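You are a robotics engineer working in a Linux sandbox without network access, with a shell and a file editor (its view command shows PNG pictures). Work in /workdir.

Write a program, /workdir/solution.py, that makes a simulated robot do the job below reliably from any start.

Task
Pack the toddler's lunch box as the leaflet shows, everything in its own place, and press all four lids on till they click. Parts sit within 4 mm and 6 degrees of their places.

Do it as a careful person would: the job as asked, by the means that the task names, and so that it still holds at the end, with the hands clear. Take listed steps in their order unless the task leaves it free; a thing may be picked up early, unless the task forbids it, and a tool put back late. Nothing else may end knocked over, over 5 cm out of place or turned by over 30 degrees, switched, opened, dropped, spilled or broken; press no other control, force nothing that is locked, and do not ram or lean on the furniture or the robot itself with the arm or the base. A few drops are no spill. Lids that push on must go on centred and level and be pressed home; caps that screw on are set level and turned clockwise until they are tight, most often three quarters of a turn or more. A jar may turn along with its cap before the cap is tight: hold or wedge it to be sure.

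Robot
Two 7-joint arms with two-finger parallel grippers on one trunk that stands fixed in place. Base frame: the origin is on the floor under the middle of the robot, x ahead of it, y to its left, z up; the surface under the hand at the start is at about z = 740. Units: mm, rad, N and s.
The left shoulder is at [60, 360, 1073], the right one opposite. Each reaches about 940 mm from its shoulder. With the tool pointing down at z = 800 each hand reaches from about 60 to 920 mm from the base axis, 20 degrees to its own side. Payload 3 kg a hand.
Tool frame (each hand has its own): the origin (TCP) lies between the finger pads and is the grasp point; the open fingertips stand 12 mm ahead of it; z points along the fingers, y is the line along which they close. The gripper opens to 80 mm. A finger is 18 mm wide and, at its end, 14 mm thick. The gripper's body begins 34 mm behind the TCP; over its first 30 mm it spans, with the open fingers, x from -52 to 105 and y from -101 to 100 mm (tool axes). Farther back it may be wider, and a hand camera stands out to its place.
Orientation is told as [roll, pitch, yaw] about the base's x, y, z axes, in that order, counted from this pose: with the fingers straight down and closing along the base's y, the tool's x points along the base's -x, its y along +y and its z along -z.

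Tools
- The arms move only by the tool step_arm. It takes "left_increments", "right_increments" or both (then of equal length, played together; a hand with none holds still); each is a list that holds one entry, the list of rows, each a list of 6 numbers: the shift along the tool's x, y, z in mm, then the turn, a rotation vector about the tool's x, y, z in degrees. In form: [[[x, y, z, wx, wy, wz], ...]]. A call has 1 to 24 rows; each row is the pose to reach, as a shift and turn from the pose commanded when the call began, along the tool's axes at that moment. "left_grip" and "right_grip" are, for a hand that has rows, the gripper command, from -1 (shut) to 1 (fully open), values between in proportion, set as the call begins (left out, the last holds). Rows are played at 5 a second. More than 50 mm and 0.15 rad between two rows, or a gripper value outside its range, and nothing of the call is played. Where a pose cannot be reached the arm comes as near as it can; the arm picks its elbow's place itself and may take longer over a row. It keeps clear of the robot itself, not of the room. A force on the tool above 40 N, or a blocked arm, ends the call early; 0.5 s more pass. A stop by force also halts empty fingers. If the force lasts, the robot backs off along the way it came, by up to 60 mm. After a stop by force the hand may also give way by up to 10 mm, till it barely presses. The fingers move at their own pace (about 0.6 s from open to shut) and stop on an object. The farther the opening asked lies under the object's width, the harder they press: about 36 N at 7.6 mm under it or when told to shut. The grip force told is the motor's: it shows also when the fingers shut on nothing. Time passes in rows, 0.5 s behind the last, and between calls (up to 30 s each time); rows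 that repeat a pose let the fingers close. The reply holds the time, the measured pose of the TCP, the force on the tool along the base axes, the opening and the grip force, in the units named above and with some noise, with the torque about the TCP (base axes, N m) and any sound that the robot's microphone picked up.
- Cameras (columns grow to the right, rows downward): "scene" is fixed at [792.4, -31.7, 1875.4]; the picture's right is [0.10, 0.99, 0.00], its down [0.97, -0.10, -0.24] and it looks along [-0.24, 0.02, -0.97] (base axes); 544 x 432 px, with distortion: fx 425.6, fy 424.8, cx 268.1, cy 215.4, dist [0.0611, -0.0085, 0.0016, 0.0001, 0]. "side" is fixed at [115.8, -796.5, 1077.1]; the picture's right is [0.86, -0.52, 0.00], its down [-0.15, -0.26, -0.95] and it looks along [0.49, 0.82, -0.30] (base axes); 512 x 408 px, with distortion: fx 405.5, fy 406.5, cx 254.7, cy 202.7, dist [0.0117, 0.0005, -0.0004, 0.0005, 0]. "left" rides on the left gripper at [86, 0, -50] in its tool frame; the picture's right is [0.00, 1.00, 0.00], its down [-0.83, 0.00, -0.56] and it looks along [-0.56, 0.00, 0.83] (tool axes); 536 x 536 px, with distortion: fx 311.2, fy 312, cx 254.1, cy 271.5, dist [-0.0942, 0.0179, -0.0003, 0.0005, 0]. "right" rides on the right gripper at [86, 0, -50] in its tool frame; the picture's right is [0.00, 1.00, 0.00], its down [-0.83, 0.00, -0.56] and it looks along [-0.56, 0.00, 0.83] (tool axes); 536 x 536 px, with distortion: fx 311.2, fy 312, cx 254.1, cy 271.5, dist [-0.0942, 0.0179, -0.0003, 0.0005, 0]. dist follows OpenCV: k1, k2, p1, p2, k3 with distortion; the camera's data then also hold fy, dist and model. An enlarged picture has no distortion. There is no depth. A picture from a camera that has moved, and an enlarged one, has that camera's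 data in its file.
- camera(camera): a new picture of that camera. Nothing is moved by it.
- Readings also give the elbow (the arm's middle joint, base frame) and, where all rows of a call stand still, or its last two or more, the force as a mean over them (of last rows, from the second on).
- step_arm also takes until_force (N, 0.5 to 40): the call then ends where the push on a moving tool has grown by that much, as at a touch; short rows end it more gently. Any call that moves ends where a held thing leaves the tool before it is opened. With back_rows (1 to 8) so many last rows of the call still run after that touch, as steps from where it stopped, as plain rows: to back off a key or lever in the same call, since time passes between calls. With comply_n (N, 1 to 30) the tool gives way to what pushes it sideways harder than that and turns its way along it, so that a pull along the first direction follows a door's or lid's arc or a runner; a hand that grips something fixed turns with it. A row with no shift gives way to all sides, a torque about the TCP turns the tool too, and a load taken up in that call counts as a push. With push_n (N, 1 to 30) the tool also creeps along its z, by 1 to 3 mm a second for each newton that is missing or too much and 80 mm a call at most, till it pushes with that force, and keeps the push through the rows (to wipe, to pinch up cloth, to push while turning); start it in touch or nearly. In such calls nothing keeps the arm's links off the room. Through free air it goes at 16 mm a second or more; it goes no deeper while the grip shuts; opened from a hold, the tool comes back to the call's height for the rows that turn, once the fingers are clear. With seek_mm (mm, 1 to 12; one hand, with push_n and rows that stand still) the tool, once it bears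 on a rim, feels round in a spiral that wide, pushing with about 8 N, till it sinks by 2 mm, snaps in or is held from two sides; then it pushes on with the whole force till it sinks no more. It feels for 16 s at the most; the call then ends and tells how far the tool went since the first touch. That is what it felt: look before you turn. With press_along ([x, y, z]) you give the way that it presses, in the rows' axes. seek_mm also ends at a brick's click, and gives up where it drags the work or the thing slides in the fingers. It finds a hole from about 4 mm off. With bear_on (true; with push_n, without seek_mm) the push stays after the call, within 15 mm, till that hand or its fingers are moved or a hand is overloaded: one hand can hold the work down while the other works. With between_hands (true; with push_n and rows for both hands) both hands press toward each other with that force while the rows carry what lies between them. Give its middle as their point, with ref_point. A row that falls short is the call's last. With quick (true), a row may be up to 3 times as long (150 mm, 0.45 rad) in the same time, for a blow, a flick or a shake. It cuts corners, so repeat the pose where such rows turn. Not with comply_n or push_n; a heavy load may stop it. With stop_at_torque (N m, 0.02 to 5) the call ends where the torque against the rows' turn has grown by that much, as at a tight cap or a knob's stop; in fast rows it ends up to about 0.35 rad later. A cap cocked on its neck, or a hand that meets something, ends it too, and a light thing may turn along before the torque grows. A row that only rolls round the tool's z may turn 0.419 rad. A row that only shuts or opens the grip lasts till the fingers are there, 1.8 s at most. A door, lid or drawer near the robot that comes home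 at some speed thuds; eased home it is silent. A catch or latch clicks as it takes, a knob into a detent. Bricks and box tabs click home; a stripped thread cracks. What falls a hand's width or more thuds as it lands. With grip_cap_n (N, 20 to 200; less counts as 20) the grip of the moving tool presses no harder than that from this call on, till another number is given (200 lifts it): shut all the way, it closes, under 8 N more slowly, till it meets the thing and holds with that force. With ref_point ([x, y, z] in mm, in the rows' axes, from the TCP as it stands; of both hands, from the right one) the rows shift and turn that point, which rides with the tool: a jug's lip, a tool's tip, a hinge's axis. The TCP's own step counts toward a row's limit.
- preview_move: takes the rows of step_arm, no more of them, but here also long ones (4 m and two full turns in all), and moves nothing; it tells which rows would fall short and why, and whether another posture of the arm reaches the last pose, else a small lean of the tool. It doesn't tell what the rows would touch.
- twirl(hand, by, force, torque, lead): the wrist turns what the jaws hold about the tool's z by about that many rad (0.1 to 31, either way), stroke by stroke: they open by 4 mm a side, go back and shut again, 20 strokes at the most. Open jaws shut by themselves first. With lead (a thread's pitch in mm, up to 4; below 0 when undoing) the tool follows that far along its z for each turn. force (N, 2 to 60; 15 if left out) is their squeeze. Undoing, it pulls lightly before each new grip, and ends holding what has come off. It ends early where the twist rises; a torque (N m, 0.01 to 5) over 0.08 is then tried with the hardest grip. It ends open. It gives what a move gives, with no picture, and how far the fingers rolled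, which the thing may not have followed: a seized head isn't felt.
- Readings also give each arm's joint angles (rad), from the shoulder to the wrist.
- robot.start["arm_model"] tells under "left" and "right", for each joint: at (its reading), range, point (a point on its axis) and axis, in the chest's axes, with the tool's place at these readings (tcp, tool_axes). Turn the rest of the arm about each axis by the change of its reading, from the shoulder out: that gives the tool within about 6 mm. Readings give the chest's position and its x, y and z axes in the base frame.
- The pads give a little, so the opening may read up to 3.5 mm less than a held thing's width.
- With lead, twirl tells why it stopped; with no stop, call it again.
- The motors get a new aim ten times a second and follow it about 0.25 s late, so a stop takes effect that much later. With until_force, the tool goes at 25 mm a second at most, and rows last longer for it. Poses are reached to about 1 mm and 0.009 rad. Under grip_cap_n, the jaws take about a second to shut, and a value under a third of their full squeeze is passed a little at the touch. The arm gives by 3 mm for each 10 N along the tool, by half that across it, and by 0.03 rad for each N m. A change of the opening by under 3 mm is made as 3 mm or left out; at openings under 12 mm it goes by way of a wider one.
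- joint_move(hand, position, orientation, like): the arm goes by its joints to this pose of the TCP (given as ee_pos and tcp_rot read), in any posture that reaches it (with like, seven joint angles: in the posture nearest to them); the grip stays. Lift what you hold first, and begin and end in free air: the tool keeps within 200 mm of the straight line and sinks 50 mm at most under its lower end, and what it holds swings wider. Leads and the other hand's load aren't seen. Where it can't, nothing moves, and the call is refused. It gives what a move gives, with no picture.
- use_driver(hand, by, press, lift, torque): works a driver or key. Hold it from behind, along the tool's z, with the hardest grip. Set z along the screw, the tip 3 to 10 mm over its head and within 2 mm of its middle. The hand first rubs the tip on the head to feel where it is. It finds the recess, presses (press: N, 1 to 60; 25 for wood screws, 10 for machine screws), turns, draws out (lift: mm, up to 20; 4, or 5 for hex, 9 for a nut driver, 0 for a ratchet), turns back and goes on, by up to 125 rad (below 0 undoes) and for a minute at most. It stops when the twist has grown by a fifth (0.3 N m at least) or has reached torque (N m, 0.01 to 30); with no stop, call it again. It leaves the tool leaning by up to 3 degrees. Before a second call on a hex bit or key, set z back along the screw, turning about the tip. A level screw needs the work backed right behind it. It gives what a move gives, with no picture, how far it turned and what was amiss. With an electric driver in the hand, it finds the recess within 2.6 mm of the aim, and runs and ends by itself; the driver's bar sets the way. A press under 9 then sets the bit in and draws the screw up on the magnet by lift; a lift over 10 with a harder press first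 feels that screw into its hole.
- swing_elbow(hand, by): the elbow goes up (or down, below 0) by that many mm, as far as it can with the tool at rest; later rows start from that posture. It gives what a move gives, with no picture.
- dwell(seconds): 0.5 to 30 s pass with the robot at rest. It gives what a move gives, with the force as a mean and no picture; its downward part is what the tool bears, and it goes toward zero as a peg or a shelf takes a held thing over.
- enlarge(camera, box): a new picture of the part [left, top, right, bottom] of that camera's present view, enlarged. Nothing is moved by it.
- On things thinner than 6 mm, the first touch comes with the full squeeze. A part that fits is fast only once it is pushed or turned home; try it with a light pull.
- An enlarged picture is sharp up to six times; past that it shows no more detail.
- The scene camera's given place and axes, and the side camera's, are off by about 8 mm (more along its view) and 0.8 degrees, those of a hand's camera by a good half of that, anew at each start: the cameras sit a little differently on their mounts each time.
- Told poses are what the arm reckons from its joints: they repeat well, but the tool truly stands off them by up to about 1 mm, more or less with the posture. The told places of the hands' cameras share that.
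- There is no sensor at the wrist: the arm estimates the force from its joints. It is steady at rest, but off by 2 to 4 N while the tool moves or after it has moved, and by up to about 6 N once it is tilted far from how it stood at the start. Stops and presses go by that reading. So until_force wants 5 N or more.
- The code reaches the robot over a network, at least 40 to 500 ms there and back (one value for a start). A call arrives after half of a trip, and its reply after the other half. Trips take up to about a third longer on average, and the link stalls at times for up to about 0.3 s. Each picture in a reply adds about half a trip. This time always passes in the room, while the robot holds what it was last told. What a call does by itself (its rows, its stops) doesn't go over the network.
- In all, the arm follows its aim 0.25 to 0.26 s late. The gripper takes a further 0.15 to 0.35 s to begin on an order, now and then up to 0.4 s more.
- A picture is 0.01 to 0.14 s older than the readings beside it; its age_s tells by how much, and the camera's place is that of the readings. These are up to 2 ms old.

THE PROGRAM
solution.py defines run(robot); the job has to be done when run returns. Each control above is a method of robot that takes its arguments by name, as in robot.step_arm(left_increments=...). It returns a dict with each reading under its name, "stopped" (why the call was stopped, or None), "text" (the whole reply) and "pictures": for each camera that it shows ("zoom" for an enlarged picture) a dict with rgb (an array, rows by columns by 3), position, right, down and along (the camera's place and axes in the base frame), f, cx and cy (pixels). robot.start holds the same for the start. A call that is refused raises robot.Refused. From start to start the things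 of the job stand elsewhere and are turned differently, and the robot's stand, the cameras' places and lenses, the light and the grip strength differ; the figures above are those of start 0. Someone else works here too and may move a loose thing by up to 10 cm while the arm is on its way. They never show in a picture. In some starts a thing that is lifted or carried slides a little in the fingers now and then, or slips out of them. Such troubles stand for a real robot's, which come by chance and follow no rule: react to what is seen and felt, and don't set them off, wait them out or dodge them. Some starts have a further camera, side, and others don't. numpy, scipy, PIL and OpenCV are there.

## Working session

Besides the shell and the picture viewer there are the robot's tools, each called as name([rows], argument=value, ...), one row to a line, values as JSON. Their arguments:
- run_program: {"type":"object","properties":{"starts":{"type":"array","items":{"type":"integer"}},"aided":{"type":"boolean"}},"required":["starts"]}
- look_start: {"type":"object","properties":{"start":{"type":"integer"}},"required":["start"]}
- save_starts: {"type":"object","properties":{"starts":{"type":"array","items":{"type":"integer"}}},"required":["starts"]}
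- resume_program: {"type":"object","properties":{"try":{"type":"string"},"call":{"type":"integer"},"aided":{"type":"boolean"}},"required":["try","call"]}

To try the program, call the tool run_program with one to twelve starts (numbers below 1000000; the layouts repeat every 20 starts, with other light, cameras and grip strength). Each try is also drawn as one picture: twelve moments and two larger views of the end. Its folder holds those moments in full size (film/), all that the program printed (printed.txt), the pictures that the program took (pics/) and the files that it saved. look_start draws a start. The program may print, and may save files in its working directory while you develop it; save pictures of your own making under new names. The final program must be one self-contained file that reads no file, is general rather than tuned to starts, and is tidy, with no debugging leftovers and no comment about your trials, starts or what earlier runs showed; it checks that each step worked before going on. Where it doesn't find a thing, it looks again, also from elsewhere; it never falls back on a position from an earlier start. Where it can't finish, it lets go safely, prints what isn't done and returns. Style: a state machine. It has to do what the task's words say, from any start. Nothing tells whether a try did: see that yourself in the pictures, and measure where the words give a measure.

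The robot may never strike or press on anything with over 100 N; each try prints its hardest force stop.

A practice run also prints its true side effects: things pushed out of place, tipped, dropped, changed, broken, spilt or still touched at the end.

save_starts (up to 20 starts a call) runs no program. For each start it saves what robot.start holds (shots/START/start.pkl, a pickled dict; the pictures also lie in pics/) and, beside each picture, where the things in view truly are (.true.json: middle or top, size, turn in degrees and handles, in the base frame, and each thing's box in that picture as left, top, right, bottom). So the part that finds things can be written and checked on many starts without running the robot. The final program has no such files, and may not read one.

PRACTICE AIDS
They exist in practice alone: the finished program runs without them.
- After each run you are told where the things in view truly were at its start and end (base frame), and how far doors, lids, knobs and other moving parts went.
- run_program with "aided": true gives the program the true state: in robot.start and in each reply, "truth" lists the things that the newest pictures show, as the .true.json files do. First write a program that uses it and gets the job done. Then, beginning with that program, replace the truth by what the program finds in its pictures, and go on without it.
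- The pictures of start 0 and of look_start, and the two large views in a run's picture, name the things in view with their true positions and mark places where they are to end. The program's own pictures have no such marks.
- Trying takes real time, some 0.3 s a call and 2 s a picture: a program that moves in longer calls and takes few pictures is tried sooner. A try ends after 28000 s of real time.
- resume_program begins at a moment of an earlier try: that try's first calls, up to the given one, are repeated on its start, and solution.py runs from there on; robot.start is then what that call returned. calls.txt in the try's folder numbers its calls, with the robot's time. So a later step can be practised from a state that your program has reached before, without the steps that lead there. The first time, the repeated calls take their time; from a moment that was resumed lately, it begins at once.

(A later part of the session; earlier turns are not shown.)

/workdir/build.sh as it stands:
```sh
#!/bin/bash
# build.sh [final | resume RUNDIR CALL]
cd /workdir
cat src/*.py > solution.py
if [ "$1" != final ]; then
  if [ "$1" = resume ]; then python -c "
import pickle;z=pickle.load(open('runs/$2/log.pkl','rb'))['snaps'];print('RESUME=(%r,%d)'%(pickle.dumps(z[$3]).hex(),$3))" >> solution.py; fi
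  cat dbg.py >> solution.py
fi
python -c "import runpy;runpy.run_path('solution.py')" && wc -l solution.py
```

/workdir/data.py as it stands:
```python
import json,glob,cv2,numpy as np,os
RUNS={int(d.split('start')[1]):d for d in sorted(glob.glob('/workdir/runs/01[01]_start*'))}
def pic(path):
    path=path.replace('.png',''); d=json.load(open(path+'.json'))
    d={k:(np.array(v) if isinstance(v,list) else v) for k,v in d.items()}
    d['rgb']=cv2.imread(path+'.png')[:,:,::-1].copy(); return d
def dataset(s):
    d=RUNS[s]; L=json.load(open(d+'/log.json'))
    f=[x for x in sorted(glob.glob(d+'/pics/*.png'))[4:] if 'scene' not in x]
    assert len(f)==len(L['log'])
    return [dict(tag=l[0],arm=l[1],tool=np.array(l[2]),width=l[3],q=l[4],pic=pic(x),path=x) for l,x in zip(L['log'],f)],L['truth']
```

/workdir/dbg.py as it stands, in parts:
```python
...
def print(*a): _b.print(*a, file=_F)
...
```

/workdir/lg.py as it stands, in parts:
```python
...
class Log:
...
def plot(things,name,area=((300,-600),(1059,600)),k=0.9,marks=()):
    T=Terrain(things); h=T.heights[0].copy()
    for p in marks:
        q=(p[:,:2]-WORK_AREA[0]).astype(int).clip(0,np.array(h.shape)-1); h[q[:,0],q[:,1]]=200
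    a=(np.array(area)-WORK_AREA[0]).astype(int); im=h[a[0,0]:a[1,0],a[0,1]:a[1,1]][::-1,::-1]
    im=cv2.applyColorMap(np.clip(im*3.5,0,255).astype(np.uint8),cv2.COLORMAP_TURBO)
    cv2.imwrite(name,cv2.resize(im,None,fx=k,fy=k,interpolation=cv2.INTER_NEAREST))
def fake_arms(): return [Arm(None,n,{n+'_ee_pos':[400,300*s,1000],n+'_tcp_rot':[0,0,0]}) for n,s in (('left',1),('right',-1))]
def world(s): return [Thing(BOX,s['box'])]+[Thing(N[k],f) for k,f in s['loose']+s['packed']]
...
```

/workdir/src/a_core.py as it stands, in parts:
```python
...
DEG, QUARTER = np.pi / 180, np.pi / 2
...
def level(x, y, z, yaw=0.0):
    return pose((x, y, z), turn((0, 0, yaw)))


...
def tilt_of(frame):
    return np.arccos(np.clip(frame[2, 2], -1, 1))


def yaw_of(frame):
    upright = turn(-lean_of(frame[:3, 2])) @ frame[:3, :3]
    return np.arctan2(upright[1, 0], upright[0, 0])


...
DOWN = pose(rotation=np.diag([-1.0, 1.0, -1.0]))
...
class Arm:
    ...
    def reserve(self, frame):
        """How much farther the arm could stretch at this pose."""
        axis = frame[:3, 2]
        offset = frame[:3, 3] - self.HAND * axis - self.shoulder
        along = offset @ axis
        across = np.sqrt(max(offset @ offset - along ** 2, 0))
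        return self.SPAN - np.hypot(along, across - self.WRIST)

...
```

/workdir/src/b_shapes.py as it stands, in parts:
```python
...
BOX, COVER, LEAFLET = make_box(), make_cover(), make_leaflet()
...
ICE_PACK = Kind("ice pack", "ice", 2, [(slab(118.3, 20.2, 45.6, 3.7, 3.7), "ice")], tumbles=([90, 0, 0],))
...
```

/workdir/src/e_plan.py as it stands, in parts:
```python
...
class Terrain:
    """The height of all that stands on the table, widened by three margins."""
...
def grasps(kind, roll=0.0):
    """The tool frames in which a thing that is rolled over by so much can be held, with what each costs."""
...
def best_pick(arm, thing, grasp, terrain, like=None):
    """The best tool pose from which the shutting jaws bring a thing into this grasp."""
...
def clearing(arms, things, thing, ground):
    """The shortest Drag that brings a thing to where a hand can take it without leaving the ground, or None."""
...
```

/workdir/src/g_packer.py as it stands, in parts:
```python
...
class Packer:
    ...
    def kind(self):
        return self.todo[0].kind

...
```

```bash
cd /workdir; grep -v "^     #" runs/039_start99/dbg.txt | cut -c1-170 | head -80
```

```text
FIND muffin #225 t444 cpu0 j3 0.4 0.4
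  plan left c35 at[853.4 238.4 761. ] pick t8 c3 o69 l0.0 g(-1,p8) place z794 fall19 
    relocate muffin v228 s0.91 n112 d[ 0.8 -0.1 -0.5] a1.5 err[ 0.3 -0.7  0.5] y0.0 t0/0
    close_in muffin v230 s0.92 n124 d[ 0.2 -0.6 -0.1] a0.1 err[ 0.5 -1.3  0.3] y0.0 t0/0
51>50.8/0.0 45.3>45.2/1.5* 45.2/0.9 45.2/1.5
51>51.4/0.0 45.3>43.6/2.8* 43.3/4.0 43.2/4.1
51>50.8/0.0 45.3>45.2/1.7* 45.2/0.9 45.2/1.3
51>51.4/0.1 45.3>43.9/2.8* 43.8/2.7 43.8/2.7
51>50.8/0.0 45.3>44.1/2.1* 43.9/2.0 43.9/2.8
51>51.0/0.0 45.3>43.4/3.1* 39.1/10.4 45.6/1.0
51>50.6/0.0 45.3>44.2/2.7* 43.9/1.8 43.9/1.2
51>51.0/0.0 45.3>45.5/1.2 45.4/1.2* 45.4/1.1
51.5>51.4/0.1 48.4>48.5/0.1 45.3>43.4/3.0* 43.0/2.8 45.2/0.1
51.5>51.4/0.1 48.4>48.4/0.2 45.3>38.6/9.2* 45.5/0.8 45.5/0.5
51.5>51.5/0.1 48.4>48.5/0.0 45.3>43.9/1.6* 43.7/1.6 43.7/2.1
51.5>51.7/0.1 48.4>48.8/0.0 45.3>44.3/1.6* 44.2/1.6 44.2/1.3
45.3>38.6/8.9* 45.6/1.2 45.6/0.9
45.3>44.2/2.4* 44.1/1.4 44.1/1.2
45.3>44.7/1.3* 44.6/1.2 44.6/1.0
45.3>44.2/1.8* 43.9/1.6 43.9/1.4
45.3>45.6/1.4 45.2/1.2* 45.2/1.2
45.3>44.7/1.0* 44.6/1.1 44.6/1.4
45.3>44.3/1.3* 44.2/1.4 44.2/1.5
45.3>44.3/2.0* 44.1/1.5 44.1/1.6
52>52.1/0.0 46.5>46.4/0.4* 46.3/0.6 46.3/0.4
52>52.3/0.0 46.5>46.5/0.5* 46.5/0.6 46.5/0.8
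52>52.5/0.1 46.5>39.4/8.8* 46.5/1.0 46.5/0.4
52>52.5/0.0 46.5>39.4/7.6* 46.5/0.5 46.4/0.0
50>50.4/0.0 46.5>45.4/1.6* 45.2/0.8 45.2/1.2
50>50.2/0.0 46.5>46.4/0.7* 46.4/0.6 46.4/0.8
50>50.4/0.1 46.5>45.2/1.8* 45.0/1.9 45.0/0.7
50>50.1/0.0 46.5>46.3/1.1* 46.1/0.4 46.1/0.9
FIND rice cake #370 t637 cpu1 j3 0.2 0.0
  plan right c33 at[394.  100.7 748.2] pick t0 c0 o69 l0.0 g(0,p0) place z793 fall32 
    relocate rice cake v373 s0.91 n169 d[ 0.  -0.5 -0.2] a3.9 err[-0.9 -0.9 -0. ] y0.0 t0/0
    close_in rice cake v375 s0.91 n169 d[-0.2 -0.1  0. ] a0.1 err[-1.1 -1.   0. ] y0.0 t0/0
51>51.0/0.0 45.3>43.9/2.5* 43.9/1.6 43.9/2.0
51>51.0/0.0 45.3>45.2/1.8* 45.2/1.6 45.2/0.9
51>51.4/0.0 45.3>44.1/2.4* 43.9/2.2 43.9/2.2
51>51.0/0.0 45.3>45.4/1.8 45.4/1.7* 45.4/1.4
51>51.4/0.0 45.3>45.0/0.1* 45.4/1.5 45.4/1.1
51>51.4/0.1 45.3>38.7/9.7* 45.8/1.5 45.6/0.7
51>50.6/0.0 45.3>43.7/2.4* 43.6/2.0 43.6/1.9
51>50.4/0.0 45.3>38.7/9.1* 45.8/1.6 46.0/1.0
51.5>51.0/0.1 48.4>48.2/0.5 45.3>45.5/0.1* 45.4/1.4 45.2/1.0
51.5>51.2/0.1 48.4>48.4/0.1 45.3>39.1/10.4* 45.2/1.6 45.2/0.8
51.5>51.2/0.0 48.4>48.2/0.1 45.3>44.5/1.2* 44.3/1.6 44.3/1.7
51.5>51.4/0.1 48.4>48.4/0.1 45.3>38.7/9.4* 45.8/0.1* 39.4/1.6
45.3>45.2/0.4* 45.2/1.1 45.2/0.6
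45.3>44.7/1.3* 44.6/1.9 44.6/1.1
45.3>44.6/1.4* 44.6/1.4 44.6/1.5
45.3>44.1/2.1* 43.9/1.3 43.9/1.7
45.3>45.5/1.4 45.2/0.9* 45.2/1.1
45.3>43.9/1.5* 43.9/1.6 43.9/1.3
45.3>45.2/1.0 45.2/0.8* 45.2/0.9
45.3>44.1/1.4* 43.9/1.3 43.9/1.8
52>52.0/0.2 46.5>46.1/1.0* 46.1/0.2 46.1/0.5
52>52.3/0.0 46.5>46.3/0.4 46.4/0.3 46.3/0.7
52>52.3/0.0 46.5>46.5/0.3 46.5/0.6 46.5/1.0
52>51.5/0.0 46.5>44.9/0.9 44.9/1.1 44.9/1.1
50>49.8/0.1 46.5>46.1/0.5 46.1/0.8 46.1/0.2
50>50.2/0.1 46.5>46.4/0.6* 46.4/0.5 46.4/0.7
50>50.4/0.1 46.5>45.1/1.7* 44.9/1.3 44.9/0.9
50>49.9/0.1 46.5>46.1/0.5 46.3/0.5 46.3/0.6
FIND  #515 t831 cpu3 j3 0.4 0.4
The lunch box is packed and shut.
END #516 t836 cpu3
```

```bash
cd /workdir; grep -h "passed its limit" runs/039*/dbg.txt runs/037*/dbg.txt | cut -c1-150 | head; ./build.sh; cp -r src bak/src_2230; cat rep.py
```

```text
     #440 r [394.   99.1 758.5] F[-1.1  1.7  2.4] w45.8/0.1 row 1 (right hand): the force on the tool passed its limit at 40 
2080 solution.py
"""short report of a batch: rep.py RUN [starts]"""
import sys,glob,re,numpy as np
for d in sorted(glob.glob('/workdir/runs/%s_start*'%sys.argv[1]),key=lambda d:int(d.split('start')[1])):
    if sys.argv[2:] and d.split('start')[1] not in sys.argv[2:]: continue
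    L=open(d+'/dbg.txt').read().split('\n'); print('==',d.split('/')[-1],[l for l in L if l.startswith('END')]); kind=''; n=0; out=[]
    for l in L:
        if l.startswith('FIND'): kind=l[5:].split(' #')[0]; continue
        if 'mounts' in l:
            if '{}' not in l: out.append('  '+l[l.index('missing'):])
        elif 'CHECK' in l:
            off=np.array(re.search(r'off\[(.*?)\]',l)[1].split(),float); m=re.search(r'TRUE-err\[(.*?)\] y(\S+) t\d+/(\d+)',l)
            if np.linalg.norm(off)>2.8 or m and (np.linalg.norm(np.array(m[1].split(),float))>2.8 or abs(float(m[2]))>3.5 or int(m[3])>3): out.append('  %s:%s'%(kind,l[9:]))
        elif 'SEEK' in l or 'NUDGE' in l or 'DRAWN' in l: out.append(l[:200])
        elif 'VIA' in l: out.append('  %s: via%s'%(kind,l.split('VIA')[1]))
        elif l and not l.startswith((' ','END','RECOVER','The lunch')) or '!!' in l or 'File' in l: out.append('  '+(kind+': ' if l.startswith('no ') else '')+l[:130])
        elif l.startswith('     #') and re.search('thud|limit|reach|left the tool.*xx',l): out.append('  %s:%s'%(kind,l[4:170]))
    prev=None
    for o in out:
        if o!=prev: print(o)
        prev=o
```

run_program(starts=[123,125,126,127,128,129,130,141], aided=true)

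```text
start 123: the program ran to its end; ended at 908 s after 447 calls; force stops 0; side effects: none; picture: runs/040_start123/film.png
truly, at the start (base frame, mm): lunch box middle [645.0, -50.0, 768.0], turned -90.0 degrees; long divider middle [845.0, 220.0, 764.0], turned -89.0 degrees; short divider middle [773.0, 218.0, 764.0], turned -89.0 degrees; short divider middle [809.0, 219.0, 764.0], turned -89.0 degrees; purple snack pot middle [508.0, -258.0, 759.0], turned -78.0 degrees; green snack pot middle [560.0, -378.0, 759.0], turned -61.0 degrees; orange snack pot middle [597.0, -272.0, 759.0], turned -96.0 degrees; sandwich square middle [605.0, 449.0, 751.0], turned 128.0 degrees; rice cake middle [490.0, 172.0, 754.0], turned 69.0 degrees; sandwich square middle [488.0, 99.0, 756.0], turned -172.0 degrees; rice cake middle [593.0, 257.0, 758.0], turned 103.0 degrees; mini muffin middle [472.0, 272.0, 762.0], turned 46.0 degrees; ice pack middle [825.0, 58.0, 763.0], turned -2.0 degrees; chunky spoon middle [482.0, -19.0, 748.0], turned -40.0 degrees; chunky fork middle [513.0, -134.0, 748.0], turned -85.0 degrees; snack pot lid middle [818.0, -101.0, 745.0], turned -143.0 degrees
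truly, at the end (base frame, mm): lunch box middle [649.0, -49.0, 768.0], turned -90.0 degrees; long divider middle [631.0, -35.0, 762.0], turned -90.0 degrees; short divider middle [631.0, -70.0, 762.0], turned 0.0 degrees; short divider middle [631.0, -1.0, 762.0], turned 0.0 degrees; purple snack pot middle [666.0, 34.0, 763.0], turned -63.0 degrees; green snack pot middle [664.0, -34.0, 763.0], turned -30.0 degrees; orange snack pot middle [666.0, -102.0, 763.0], turned -81.0 degrees; sandwich square middle [597.0, 34.0, 755.0], turned 90.0 degrees; rice cake middle [598.0, -104.0, 768.0], turned 60.0 degrees; sandwich square middle [597.0, 34.0, 777.0], turned -89.0 degrees; rice cake middle [597.0, -104.0, 752.0], turned 134.0 degrees; mini muffin middle [598.0, -35.0, 764.0], turned -16.0 degrees; ice pack middle [631.0, -152.0, 767.0], turned 0.0 degrees; chunky spoon middle [715.0, 10.0, 752.0], turned -90.0 degrees; chunky fork middle [715.0, -108.0, 752.0], turned -90.0 degrees; snack pot lid middle [666.0, 34.0, 781.0], turned 128.0 degrees

start 125: the program ran to its end; ended at 816 s after 421 calls; force stops 0; side effects: none; picture: runs/040_start125/film.png
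truly, at the start (base frame, mm): lunch box middle [645.0, 0.0, 768.0], turned -90.0 degrees; long divider middle [802.0, 223.0, 764.0], turned -87.0 degrees; short divider middle [730.0, 220.0, 764.0], turned -87.0 degrees; short divider middle [766.0, 221.0, 764.0], turned -87.0 degrees; purple snack pot middle [639.0, -207.0, 759.0], turned -45.0 degrees; green snack pot middle [570.0, -376.0, 759.0], turned -4.0 degrees; orange snack pot middle [560.0, -285.0, 759.0], turned -171.0 degrees; sandwich square middle [866.0, 372.0, 751.0], turned -168.0 degrees; rice cake middle [629.0, 423.0, 753.0], turned -22.0 degrees; sandwich square middle [469.0, 189.0, 751.0], turned -28.0 degrees; rice cake middle [476.0, 313.0, 748.0], turned -77.0 degrees; mini muffin middle [598.0, 520.0, 760.0], turned -150.0 degrees; ice pack middle [816.0, -33.0, 763.0], turned -142.0 degrees; chunky spoon middle [484.0, 64.0, 748.0], turned -111.0 degrees; chunky fork middle [491.0, -49.0, 748.0], turned -142.0 degrees; snack pot lid middle [553.0, -179.0, 745.0], turned 166.0 degrees
truly, at the end (base frame, mm): lunch box middle [649.0, 2.0, 768.0], turned -90.0 degrees; long divider middle [631.0, 16.0, 762.0], turned -90.0 degrees; short divider middle [631.0, -18.0, 762.0], turned 0.0 degrees; short divider middle [631.0, 51.0, 762.0], turned 0.0 degrees; purple snack pot middle [664.0, 86.0, 763.0], turned -31.0 degrees; green snack pot middle [665.0, 17.0, 763.0], turned 26.0 degrees; orange snack pot middle [665.0, -52.0, 763.0], turned -156.0 degrees; sandwich square middle [597.0, 85.0, 777.0], turned 180.0 degrees; rice cake middle [599.0, -53.0, 768.0], turned 63.0 degrees; sandwich square middle [597.0, 85.0, 755.0], turned -89.0 degrees; rice cake middle [598.0, -53.0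, 752.0], turned -60.0 degrees; mini muffin middle [598.0, 17.0, 764.0], turned -150.0 degrees; ice pack middle [631.0, -102.0, 767.0], turned -179.0 degrees; chunky spoon middle [715.0, 61.0, 752.0], turned -90.0 degrees; chunky fork middle [715.0, -57.0, 752.0], turned -90.0 degrees; snack pot lid middle [665.0, 17.0, 782.0], turned -180.0 degrees

start 126: the program ran to its end; ended at 877 s after 487 calls; force stops 0; side effects: none; picture: runs/040_start126/film.png
truly, at the start (base frame, mm): lunch box middle [684.0, 46.0, 768.0], turned -90.0 degrees; long divider middle [839.0, 342.0, 764.0], turned -88.0 degrees; short divider middle [767.0, 340.0, 764.0], turned -88.0 degrees; short divider middle [803.0, 341.0, 764.0], turned -88.0 degrees; purple snack pot middle [641.0, -229.0, 759.0], turned -92.0 degrees; green snack pot middle [645.0, -339.0, 759.0], turned 130.0 degrees; orange snack pot middle [717.0, -123.0, 759.0], turned -83.0 degrees; sandwich square middle [641.0, 541.0, 751.0], turned 122.0 degrees; rice cake middle [564.0, 285.0, 758.0], turned 170.0 degrees; sandwich square middle [789.0, 211.0, 751.0], turned 97.0 degrees; rice cake middle [853.0, 78.0, 748.0], turned 104.0 degrees; mini muffin middle [670.0, 187.0, 763.0], turned 171.0 degrees; ice pack middle [847.0, -35.0, 763.0], turned -140.0 degrees; chunky spoon middle [529.0, 155.0, 748.0], turned -38.0 degrees; chunky fork middle [552.0, -28.0, 748.0], turned -106.0 degrees; snack pot lid middle [642.0, -127.0, 745.0], turned -86.0 degrees
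truly, at the end (base frame, mm): lunch box middle [692.0, 45.0, 768.0], turned -91.0 degrees; long divider middle [674.0, 60.0, 762.0], turned -91.0 degrees; short divider middle [674.0, 25.0, 762.0], turned -1.0 degrees; short divider middle [675.0, 95.0, 762.0], turned -1.0 degrees; purple snack pot middle [709.0, 128.0, 763.0], turned -77.0 degrees; green snack pot middle [709.0, 60.0, 763.0], turned 159.0 degrees; orange snack pot middle [708.0, -8.0, 763.0], turned -69.0 degrees; sandwich square middle [641.0, 130.0, 755.0], turned 89.0 degrees; rice cake middle [640.0, -8.0, 752.0], turned -161.0 degrees; sandwich square middle [643.0, 129.0, 777.0], turned 89.0 degrees; rice cake middle [639.0, -7.0, 768.0], turned -78.0 degrees; mini muffin middle [640.0, 61.0, 764.0], turned 147.0 degrees; ice pack middle [673.0, -58.0, 767.0], turned 179.0 degrees; chunky spoon middle [759.0, 104.0, 752.0], turned -91.0 degrees; chunky fork middle [756.0, -14.0, 752.0], turned -91.0 degrees; snack pot lid middle [710.0, 128.0, 782.0], turned -71.0 degrees

start 127: the program ran to its end; ended at 1201 s after 596 calls; force stops 0; side effects: none; picture: runs/040_start127/film.png
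truly, at the start (base frame, mm): lunch box middle [702.0, 32.0, 768.0], turned -87.0 degrees; long divider middle [844.0, 327.0, 764.0], turned -88.0 degrees; short divider middle [772.0, 325.0, 764.0], turned -88.0 degrees; short divider middle [808.0, 326.0, 764.0], turned -88.0 degrees; purple snack pot middle [549.0, -348.0, 759.0], turned -64.0 degrees; green snack pot middle [641.0, -328.0, 759.0], turned -177.0 degrees; orange snack pot middle [650.0, -139.0, 759.0], turned 4.0 degrees; sandwich square middle [518.0, 327.0, 751.0], turned -157.0 degrees; rice cake middle [611.0, 262.0, 758.0], turned -9.0 degrees; sandwich square middle [564.0, 513.0, 751.0], turned -101.0 degrees; rice cake middle [792.0, 491.0, 748.0], turned -72.0 degrees; mini muffin middle [933.0, 300.0, 760.0], turned -94.0 degrees; ice pack middle [853.0, 29.0, 763.0], turned -114.0 degrees; chunky spoon middle [545.0, 108.0, 748.0], turned 119.0 degrees; chunky fork middle [519.0, -43.0, 748.0], turned 109.0 degrees; snack pot lid middle [537.0, -146.0, 745.0], turned 97.0 degrees
truly, at the end (base frame, mm): lunch box middle [706.0, 31.0, 768.0], turned -88.0 degrees; long divider middle [688.0, 45.0, 762.0], turned -88.0 degrees; short divider middle [690.0, 11.0, 762.0], turned 2.0 degrees; short divider middle [687.0, 79.0, 762.0], turned 2.0 degrees; purple snack pot middle [719.0, 114.0, 763.0], turned -47.0 degrees; green snack pot middle [721.0, 47.0, 763.0], turned -139.0 degrees; orange snack pot middle [724.0, -22.0, 763.0], turned 22.0 degrees; sandwich square middle [651.0, 112.0, 777.0], turned -177.0 degrees; rice cake middle [657.0, -25.0, 768.0], turned 37.0 degrees; sandwich square middle [651.0, 112.0, 755.0], turned -178.0 degrees; rice cake middle [658.0, -24.0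, 752.0], turned -55.0 degrees; mini muffin middle [655.0, 44.0, 764.0], turned 44.0 degrees; ice pack middle [853.0, 29.0, 763.0], turned -114.0 degrees; chunky spoon middle [771.0, 94.0, 752.0], turned -88.0 degrees; chunky fork middle [776.0, -24.0, 752.0], turned -87.0 degrees; snack pot lid middle [719.0, 114.0, 781.0], turned 128.0 degrees

start 128: the program ran to its end; ended at 538 s after 277 calls; force stops 0; side effects: none; picture: runs/040_start128/film.png
truly, at the start (base frame, mm): lunch box middle [524.0, 63.0, 768.0], turned -87.0 degrees; long divider middle [635.0, 296.0, 764.0], turned -89.0 degrees; short divider middle [563.0, 295.0, 764.0], turned -89.0 degrees; short divider middle [599.0, 295.0, 764.0], turned -89.0 degrees; purple snack pot middle [448.0, -260.0, 759.0], turned -93.0 degrees; green snack pot middle [450.0, -339.0, 759.0], turned -14.0 degrees; orange snack pot middle [462.0, -127.0, 759.0], turned -80.0 degrees; sandwich square middle [396.0, 476.0, 760.0], turned -170.0 degrees; rice cake middle [803.0, 373.0, 748.0], turned -135.0 degrees; sandwich square middle [426.0, 372.0, 761.0], turned -147.0 degrees; rice cake middle [583.0, 519.0, 748.0], turned -2.0 degrees; mini muffin middle [327.0, 277.0, 760.0], turned 101.0 degrees; ice pack middle [663.0, 54.0, 763.0], turned -103.0 degrees; chunky spoon middle [364.0, 117.0, 748.0], turned 88.0 degrees; chunky fork middle [317.0, -16.0, 748.0], turned -85.0 degrees; snack pot lid middle [346.0, -143.0, 745.0], turned -100.0 degrees
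truly, at the end (base frame, mm): lunch box middle [526.0, 64.0, 768.0], turned -87.0 degrees; long divider middle [508.0, 77.0, 762.0], turned -87.0 degrees; short divider middle [507.0, 112.0, 762.0], turned 3.0 degrees; short divider middle [509.0, 42.0, 762.0], turned 3.0 degrees; purple snack pot middle [537.0, 149.0, 763.0], turned -60.0 degrees; green snack pot middle [541.0, 80.0, 763.0], turned 35.0 degrees; orange snack pot middle [546.0, 9.0, 763.0], turned -78.0 degrees; sandwich square middle [396.0, 476.0, 760.0], turned -170.0 degrees; rice cake middle [803.0, 373.0, 748.0], turned -135.0 degrees; sandwich square middle [426.0, 372.0, 761.0], turned -147.0 degrees; rice cake middle [583.0, 519.0, 748.0], turned -2.0 degrees; mini muffin middle [327.0, 277.0, 760.0], turned 101.0 degrees; ice pack middle [663.0, 54.0, 763.0], turned -103.0 degrees; chunky spoon middle [364.0, 117.0, 748.0], turned 88.0 degrees; chunky fork middle [317.0, -16.0, 748.0], turned -85.0 degrees; snack pot lid middle [546.0, 9.0, 781.0], turned -70.0 degrees

start 129: the program ran to its end; ended at 797 s after 424 calls; force stops 0; side effects: none; picture: runs/040_start129/film.png
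truly, at the start (base frame, mm): lunch box middle [594.0, -94.0, 768.0], turned -87.0 degrees; long divider middle [765.0, 179.0, 764.0], turned -66.0 degrees; short divider middle [700.0, 150.0, 764.0], turned -66.0 degrees; short divider middle [732.0, 165.0, 764.0], turned -66.0 degrees; purple snack pot middle [601.0, -426.0, 759.0], turned -51.0 degrees; green snack pot middle [505.0, -567.0, 759.0], turned -164.0 degrees; orange snack pot middle [611.0, -272.0, 759.0], turned 31.0 degrees; sandwich square middle [441.0, 289.0, 758.0], turned -142.0 degrees; rice cake middle [432.0, 193.0, 754.0], turned 151.0 degrees; sandwich square middle [670.0, 349.0, 751.0], turned 34.0 degrees; rice cake middle [570.0, 179.0, 758.0], turned -96.0 degrees; mini muffin middle [469.0, 74.0, 770.0], turned 76.0 degrees; ice pack middle [757.0, -166.0, 763.0], turned 145.0 degrees; chunky spoon middle [440.0, -28.0, 748.0], turned -93.0 degrees; chunky fork middle [465.0, -178.0, 748.0], turned -91.0 degrees; snack pot lid middle [481.0, -296.0, 745.0], turned -76.0 degrees
truly, at the end (base frame, mm): lunch box middle [598.0, -94.0, 768.0], turned -87.0 degrees; long divider middle [579.0, -80.0, 762.0], turned -87.0 degrees; short divider middle [581.0, -115.0, 762.0], turned -177.0 degrees; short divider middle [577.0, -46.0, 762.0], turned 3.0 degrees; purple snack pot middle [609.0, -11.0, 763.0], turned -19.0 degrees; green snack pot middle [614.0, -78.0, 763.0], turned -101.0 degrees; orange snack pot middle [616.0, -147.0, 763.0], turned 33.0 degrees; sandwich square middle [542.0, -13.0, 777.0], turned -177.0 degrees; rice cake middle [549.0, -149.0, 768.0], turned -5.0 degrees; sandwich square middle [542.0, -13.0, 755.0], turned 3.0 degrees; rice cake middle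 [549.0, -151.0, 752.0], turned -48.0 degrees; mini muffin middle [547.0, -82.0, 764.0], turned 19.0 degrees; ice pack middle [584.0, -198.0, 767.0], turned 3.0 degrees; chunky spoon middle [662.0, -32.0, 752.0], turned -87.0 degrees; chunky fork middle [667.0, -149.0, 752.0], turned -88.0 degrees; snack pot lid middle [616.0, -147.0, 782.0], turned -77.0 degrees

start 130: the program ran to its end; ended at 805 s after 441 calls; force stops 0; side effects: none; picture: runs/040_start130/film.png
truly, at the start (base frame, mm): lunch box middle [695.0, -100.0, 768.0], turned -90.0 degrees; long divider middle [845.0, 200.0, 764.0], turned -84.0 degrees; short divider middle [773.0, 192.0, 764.0], turned -84.0 degrees; short divider middle [809.0, 196.0, 764.0], turned -84.0 degrees; purple snack pot middle [559.0, -361.0, 759.0], turned -166.0 degrees; green snack pot middle [653.0, -383.0, 759.0], turned 29.0 degrees; orange snack pot middle [572.0, -456.0, 759.0], turned 105.0 degrees; sandwich square middle [873.0, 17.0, 751.0], turned 150.0 degrees; rice cake middle [622.0, 298.0, 758.0], turned 161.0 degrees; sandwich square middle [665.0, 416.0, 751.0], turned 3.0 degrees; rice cake middle [625.0, 125.0, 758.0], turned 107.0 degrees; mini muffin middle [865.0, 364.0, 760.0], turned -106.0 degrees; ice pack middle [871.0, -143.0, 763.0], turned -83.0 degrees; chunky spoon middle [541.0, -37.0, 748.0], turned 83.0 degrees; chunky fork middle [546.0, -176.0, 748.0], turned -96.0 degrees; snack pot lid middle [540.0, -275.0, 745.0], turned -88.0 degrees
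truly, at the end (base frame, mm): lunch box middle [699.0, -99.0, 768.0], turned -90.0 degrees; long divider middle [681.0, -85.0, 762.0], turned -90.0 degrees; short divider middle [682.0, -119.0, 762.0], turned 0.0 degrees; short divider middle [682.0, -50.0, 762.0], turned 0.0 degrees; purple snack pot middle [714.0, -16.0, 763.0], turned -137.0 degrees; green snack pot middle [717.0, -84.0, 763.0], turned 59.0 degrees; orange snack pot middle [715.0, -153.0, 763.0], turned 136.0 degrees; sandwich square middle [649.0, -14.0, 777.0], turned 92.0 degrees; rice cake middle [648.0, -154.0, 768.0], turned 177.0 degrees; sandwich square middle [648.0, -16.0, 755.0], turned -90.0 degrees; rice cake middle [648.0, -154.0, 752.0], turned 48.0 degrees; mini muffin middle [649.0, -84.0, 764.0], turned -92.0 degrees; ice pack middle [682.0, -203.0, 767.0], turned -180.0 degrees; chunky spoon middle [766.0, -40.0, 752.0], turned -90.0 degrees; chunky fork middle [766.0, -158.0, 752.0], turned -90.0 degrees; snack pot lid middle [717.0, -84.0, 781.0], turned -72.0 degrees

start 141: the program ran to its end; ended at 996 s after 538 calls; force stops 0; side effects: none; picture: runs/040_start141/film.png
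truly, at the start (base frame, mm): lunch box middle [695.0, -50.0, 768.0], turned -90.0 degrees; long divider middle [867.0, 199.0, 764.0], turned -106.0 degrees; short divider middle [798.0, 219.0, 764.0], turned -106.0 degrees; short divider middle [832.0, 209.0, 764.0], turned -106.0 degrees; purple snack pot middle [539.0, -540.0, 759.0], turned -179.0 degrees; green snack pot middle [835.0, -196.0, 759.0], turned 104.0 degrees; orange snack pot middle [663.0, -268.0, 759.0], turned 121.0 degrees; sandwich square middle [712.0, 427.0, 751.0], turned 60.0 degrees; rice cake middle [565.0, 125.0, 758.0], turned 150.0 degrees; sandwich square middle [589.0, 379.0, 758.0], turned -144.0 degrees; rice cake middle [578.0, 242.0, 758.0], turned -120.0 degrees; mini muffin middle [655.0, 239.0, 770.0], turned -88.0 degrees; ice pack middle [855.0, 24.0, 763.0], turned 176.0 degrees; chunky spoon middle [538.0, 13.0, 748.0], turned 91.0 degrees; chunky fork middle [543.0, -129.0, 748.0], turned 132.0 degrees; snack pot lid middle [546.0, -259.0, 745.0], turned -91.0 degrees
truly, at the end (base frame, mm): lunch box middle [701.0, -47.0, 768.0], turned -90.0 degrees; long divider middle [683.0, -32.0, 762.0], turned -90.0 degrees; short divider middle [683.0, -67.0, 762.0], turned -180.0 degrees; short divider middle [683.0, 2.0, 762.0], turned 0.0 degrees; purple snack pot middle [717.0, 39.0, 763.0], turned -134.0 degrees; green snack pot middle [718.0, -32.0, 763.0], turned 154.0 degrees; orange snack pot middle [717.0, -100.0, 763.0], turned 121.0 degrees; sandwich square middle [649.0, 37.0, 755.0], turned 0.0 degrees; rice cake middle [650.0, -101.0, 768.0], turned -150.0 degrees; sandwich square middle [649.0, 37.0, 777.0], turned -179.0 degrees; rice cake middle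 [649.0, -102.0, 752.0], turned -75.0 degrees; mini muffin middle [650.0, -32.0, 764.0], turned -43.0 degrees; ice pack middle [684.0, -150.0, 767.0], turned -180.0 degrees; chunky spoon middle [767.0, 12.0, 752.0], turned -90.0 degrees; chunky fork middle [768.0, -104.0, 752.0], turned -90.0 degrees; snack pot lid middle [718.0, -32.0, 781.0], turned -76.0 degrees
```

```bash
cd /workdir; python rep.py 040
```

```text
== 040_start123 ['END #447 t908 cpu45']
  orange pot: off[-0.7  2.3  0. ] TRUE-err[ 1.5 -2.5  0. ] y0.0 t0/0
  NUDGE check
  muffin: via [580.  180.  749.8]
== 040_start125 ['END #421 t816 cpu41']
  short divider: off[ 3.  -0.2  0. ] TRUE-err[0. 0. 0.] y0.0 t0/0
  fork: off[-3.4  0.9  0. ] TRUE-err[ 3.5 -0.8 -0.2] y1.0 t0/0
  NUDGE check
== 040_start126 ['END #487 t877 cpu47']
  muffin: via [640.  380.  750.1]
  muffin: it does not go down into its place
  NUDGE check
  box lid: off[2.7 1.6 0. ]
== 040_start127 ['END #596 t1201 cpu55']
  pot lid: off[2.1 3.6 0. ] TRUE-
  NUDGE check
  muffin: via [640.  360.  750.4]
  spoon: off[2.7 1.  0. ] TRUE-err[-2.6 -3.  -0.2] y-2.0 t0/0
  NUDGE check
  ice pack: there is none that a hand can take
  Not done: ice pack, box lid
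== 040_start128 ['END #277 t538 cpu46']
  short divider: off[ 4.2 -0.7  0. ] TRUE-err[1.1 0.1 0. ] y0.0 t0/0
  orange pot: off[ 1.3 -1.4  0. ] TRUE-err[-1.7  2.4  0. ] y0.0 t0/0
  pot lid: off[ 1.6 -2.9  0. ] TRUE-err[-2.7  2.4  1.1] y0.0 t0/0
  NUDGE check
  pot lid: off[ 1.7 -2.7  0. ] TRUE-err[-2.7  2.4  1.1] y0.0 t0/0
  NUDGE check
  muffin: #245 l [326.9 277.7 807.9] F[-0.4 -2.5  2.1] w69.0/0.1  ['left hand out of reach, approached as far as the arm can: row 4 (row 4: joint 4 at its end (1 is at the sho
  muffin: the hand does not get to it
  muffin: #247 l [326.9 277.3 810.9] F[-0.9 -1.5  1.7] w69.0/0.0  ["left hand out of reach, approached as far as the arm can: row 1 (row 1: the arm would meet the robot's body
  muffin: #252 l [327.1 276.5 808.3] F[-0.4 -0.7  1.4] w69.0/0.1  ['left hand out of reach, approached as far as the arm can: row 3 (row 3: joint 4 at its end (1 is at the sho
  muffin: the hand does not get to it
  muffin: #254 l [327.  276.4 810.3] F[-0.6 -0.9  0.9] w69.0/0.0  ["left hand out of reach, approached as far as the arm can: row 1 (row 1: the arm would meet the robot's body
  muffin: #259 l [326.  276.1 813.8] F[-1.4 -0.5  1.8] w69.0/0.1  ['left hand out of reach, approached as far as the arm can: row 3 (row 3: joint 4 at its end (1 is at the sho
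  muffin: the hand does not get to it
  muffin: #262 l [330.  289.2 838.6] F[-0.7 -1.   1.9] w79.9/0.1  ["left hand out of reach, approached as far as the arm can: row 4 (row 4: the arm would meet the robot's body
  muffin: the left hand was stopped on its way: out of reach
  muffin: #264 l [330.  289.3 838.5] F[-0.7 -1.   2. ] w79.9/0.0  ["left hand out of reach, approached as far as the arm can: row 3 (row 3: the arm would meet the robot's body
  muffin: the left hand was stopped on its way: out of reach
  muffin: #266 l [330.  289.3 838.5] F[-0.8 -0.9  2. ] w79.9/0.1  ["left hand out of reach, approached as far as the arm can: row 3 (row 3: the arm would meet the robot's body
  muffin: the left hand was stopped on its way: out of reach
  muffin: #268 l [330.  289.3 838.5] F[-0.9 -0.8  2. ] w79.9/0.0  ["left hand out of reach, approached as far as the arm can: row 3 (row 3: the arm would meet the robot's body
  muffin: the left hand was stopped on its way: out of reach
  muffin: #270 l [330.  289.3 838.5] F[-0.7 -0.9  2.1] w79.9/0.1  ["left hand out of reach, approached as far as the arm can: row 3 (row 3: the arm would meet the robot's body
  muffin: the left hand was stopped on its way: out of reach
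  muffin: #272 l [330.  289.3 838.5] F[-0.6 -1.   1.8] w79.9/0.1  ["left hand out of reach, approached as far as the arm can: row 3 (row 3: the arm would meet the robot's body
  muffin: the left hand was stopped on its way: out of reach
  muffin: #274 l [330.  289.3 838.5] F[-0.6 -0.9  1.9] w79.9/0.0  ["left hand out of reach, approached as far as the arm can: row 3 (row 3: the arm would meet the robot's body
  muffin: the left hand was stopped on its way: out of reach
  muffin: #276 l [330.  289.3 838.5] F[-0.7 -0.8  1.9] w79.9/0.2  ["left hand out of reach, approached as far as the arm can: row 3 (row 3: the arm would meet the robot's body
  muffin: the left hand was stopped on its way: out of reach
  muffin: #277 l [330.  289.3 838.5] F[-0.5 -0.8  2. ] w79.9/0.0  ["left hand out of reach, approached as far as the arm can: row 3 (row 3: the arm would meet the robot's body
  Not done: muffin, rice cake, sandwich, rice cake, sandwich, fork, spoon, ice pack, box lid
== 040_start129 ['END #424 t797 cpu42']
  NUDGE check
== 040_start130 ['END #441 t805 cpu41']
  DRAWN CLEAR
  spoon: via [600.  160.  750.2]
  box lid: off[2.5 1.9 0. ]
== 040_start141 ['END #538 t996 cpu53']
  short divider: it does not go down into its place
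  green pot: it did not come up with the hand
  SEEK [(array([ 834.4, -200.5,  758.9]), 's0.94', False, 'err[ 0.4 -0.5 -0.1] y0.0 t0/0')] find
  rice cake: it is not under the hand
  fork: it did not come up with the hand
  SEEK [(array([ 535.8, -125.5,  748.3]), 's0.83', False, 'err[-0.2  0.5  0.3] y-0.2 t1/0')] find
  spoon: via [640.  200.  749.8]
  box lid: off[2.2 2.2 0. ]
```

```bash
cd /workdir; awk '/FIND muffin/{f=1} f' runs/040_start128/dbg.txt | cut -c1-260 | head -24; echo; awk '/FIND ice pack/{f=1} f' runs/040_start127/dbg.txt | cut -c1-200 | head -14; grep -h -A1 "FIND ice pack" runs/*_start{7,27,47,67,87,107}/dbg.txt 2>/dev/null | grep plan | head; grep -h -A1 "FIND muffin" runs/*_start{8,28,48,68,88,108}/dbg.txt 2>/dev/null | grep plan | head
```

```text
FIND muffin #241 t465 cpu33 j3 0.3 0.5
  plan left c27 at[327.6 277.3 760.7] pick t0 c8 o69 l0.0 g(0,p0) place z793 fall18 
    relocate muffin v244 s0.85 n115 d[-0.8  0.4 -0.6] a4.0 err[-0.1  0.7  0.1] y0.0 t4/0
     #245 l [326.9 277.7 807.9] F[-0.4 -2.5  2.1] w69.0/0.1  ['left hand out of reach, approached as far as the arm can: row 4 (row 4: joint 4 at its end (1 is at the shoulder); short by 5.0 mm and 0.0 rad)']
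muffin: the hand does not get to it
RECOVER muffin #245 t476 cpu34 j3 1.4 0.0
     #247 l [326.9 277.3 810.9] F[-0.9 -1.5  1.7] w69.0/0.0  ["left hand out of reach, approached as far as the arm can: row 1 (row 1: the arm would meet the robot's body; short by 9.0 mm and 0.0 rad)"]
FIND muffin #247 t478 cpu34 j3 1.3 0.0
  plan left c57 at[326.9 277.7 760.1] pick t4 c8 o69 l0.0 g(0,p0) place z793 fall18 
     #249 unwind
    relocate muffin v251 s0.80 n108 d[ 0.2 -0.   0.5] a5.1 err[0.1 0.7 0.6] y0.0 t0/0
    relocate muffin v251 s0.91 n114 d[-0.  -0.7 -0.6] a1.5 err[-0.2 -0.  -0.5] y0.0 t4/0
     #252 l [327.1 276.5 808.3] F[-0.4 -0.7  1.4] w69.0/0.1  ['left hand out of reach, approached as far as the arm can: row 3 (row 3: joint 4 at its end (1 is at the shoulder); short by 5.0 mm and 0.0 rad)']
muffin: the hand does not get to it
RECOVER muffin #252 t492 cpu35 j3 1.3 0.0
     #254 l [327.  276.4 810.3] F[-0.6 -0.9  0.9] w69.0/0.0  ["left hand out of reach, approached as far as the arm can: row 1 (row 1: the arm would meet the robot's body; short by 8.0 mm and 0.0 rad)"]
FIND muffin #254 t494 cpu35 j3 1.3 0.0
  plan left c88 at[326.8 277.  759.5] pick t4 c9 o69 l0.0 g(0,p0) place z793 fall18 
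     #256 unwind
    relocate muffin v258 s0.92 n113 d[-0.2  0.4  0.5] a6.4 err[-0.4  0.4  0. ] y0.0 t4/0
    relocate muffin v258 s0.94 n113 d[-0.4 -0.3 -0.8] a2.3 err[-0.6 -0.4 -1.3] y0.0 t3/0
     #259 l [326.  276.1 813.8] F[-1.4 -0.5  1.8] w69.0/0.1  ['left hand out of reach, approached as far as the arm can: row 3 (row 3: joint 4 at its end (1 is at the shoulder); short by 10.0 mm and 0.0 rad)']
muffin: the hand does not get to it
RECOVER muffin #259 t507 cpu37 j3 1.1 0.0

FIND ice pack #408 t822 cpu43 j3 0.1 0.1
ice pack: there is none that a hand can take
RECOVER ice pack #408 t822 cpu43 j3 0.1 0.1
FIND ice pack #408 t822 cpu43 j3 0.1 0.1
ice pack: there is none that a hand can take
RECOVER ice pack #425 t856 cpu44 j3 0.4 0.2
FIND ice pack #425 t856 cpu44 j3 0.4 0.2
     #436 unwind
ice pack: there is none that a hand can take
RECOVER ice pack #444 t894 cpu46 j3 0.3 0.0
FIND ice pack #444 t894 cpu46 j3 0.3 0.0
ice pack: there is none that a hand can take
RECOVER ice pack #462 t930 cpu47 j3 0.4 0.2
FIND ice pack #462 t930 cpu47 j3 0.4 0.2
  plan right c91 at[853.2  29.5 762.7] pick t24 c29 o29 l1.1 g(-50,p24) place z812 fall21 
  plan right c91 at[852.7  28.9 762.6] pick t24 c29 o29 l1.2 g(-50,p24) place z812 fall21 
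  plan left c30 at[328.3 276.2 762.9] pick t4 c11 o69 l0.0 g(0,p0) place z793 fall18 
```

View /workdir/runs/040_start127/film.png

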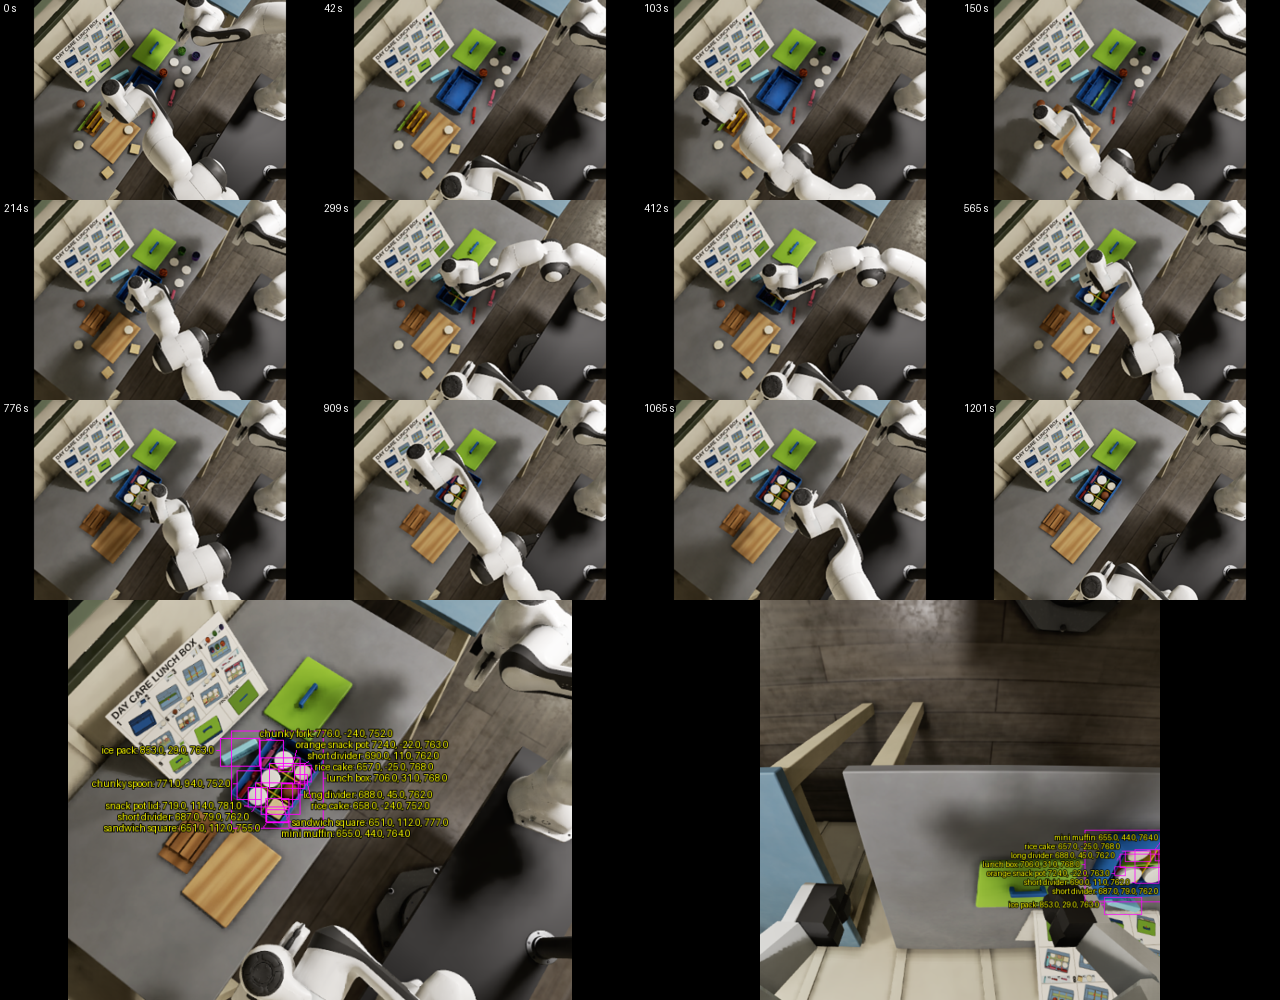

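```bash
cd /workdir; cat > y4.py <<'E'
from lg import *
for d in sorted(glob.glob('runs/*_start*')):
    st=int(d.split('start')[1])
    if st%20!=7 or not os.path.exists(d+'/log.pkl'): continue
    try: L=Log(d[5:])
    except Exception: continue
    if not L.snaps: continue
    for n,s in L.snaps.items():
        if s['todo']==2:
            W=world(s); print(d,n,[(t.kind.name,t.frame[:3,3],round(yaw_of(t.frame)/DEG,1)) for t in W if t.kind in (BOX,LEAFLET,ICE_PACK)]); break
L=Log('040_start127'); s=L.snaps[408]; W=world(s); arms=fake_arms()
ice=[t for t in W if t.kind is ICE_PACK][0]
plot(W,'a.png',((600,-300),(1059,400)),1.5)
T=Terrain(W)
for arm in arms:
    for g,c in grasps(ICE_PACK):
        p=best_pick(arm,ice,g,T)
        if p.cost<np.inf: print(arm.name,g[:3,3],tilt_of(g@DOWN)/DEG,p.cost,p.opening,p.fall)
    print(arm.name,'reserve',[arm.reserve(ice.frame@level(o,0,46)@DOWN) for o in (-47,0,47)])
ground=cv2.convexHull(np.vstack([t.footprint for t in W]))
print(clearing(arms,W,ice,ground))
E
python y4.py
```

```text
runs/015_start47 422 [('lunch box', array([702.2,  32.7, 740. ]), np.float64(2.8)), ('leaflet', array([938.3,  12.6, 738.9]), np.float64(-95.2)), ('ice pack', array([853.2,  29.5, 739.9]), np.float64(65.7))]
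runs/029_start67 392 [('lunch box', array([701.8,  31.2, 740. ]), np.float64(2.3)), ('leaflet', array([937.7,  11.6, 739.2]), np.float64(-95.2)), ('ice pack', array([852.7,  28.9, 739.8]), np.float64(65.8))]
runs/040_start127 408 [('lunch box', array([707.3,  31.4, 740. ]), np.float64(2.5)), ('leaflet', array([938.4,  11.5, 738.7]), np.float64(-95.0))]Traceback (most recent call last):
  File "/workdir/y4.py", line 12, in <module>
    ice=[t for t in W if t.kind is ICE_PACK][0]
        ~~~~~~~~~~~~~~~~~~~~~~~~~~~~~~~~~~~~^^^
IndexError: list index out of range
```

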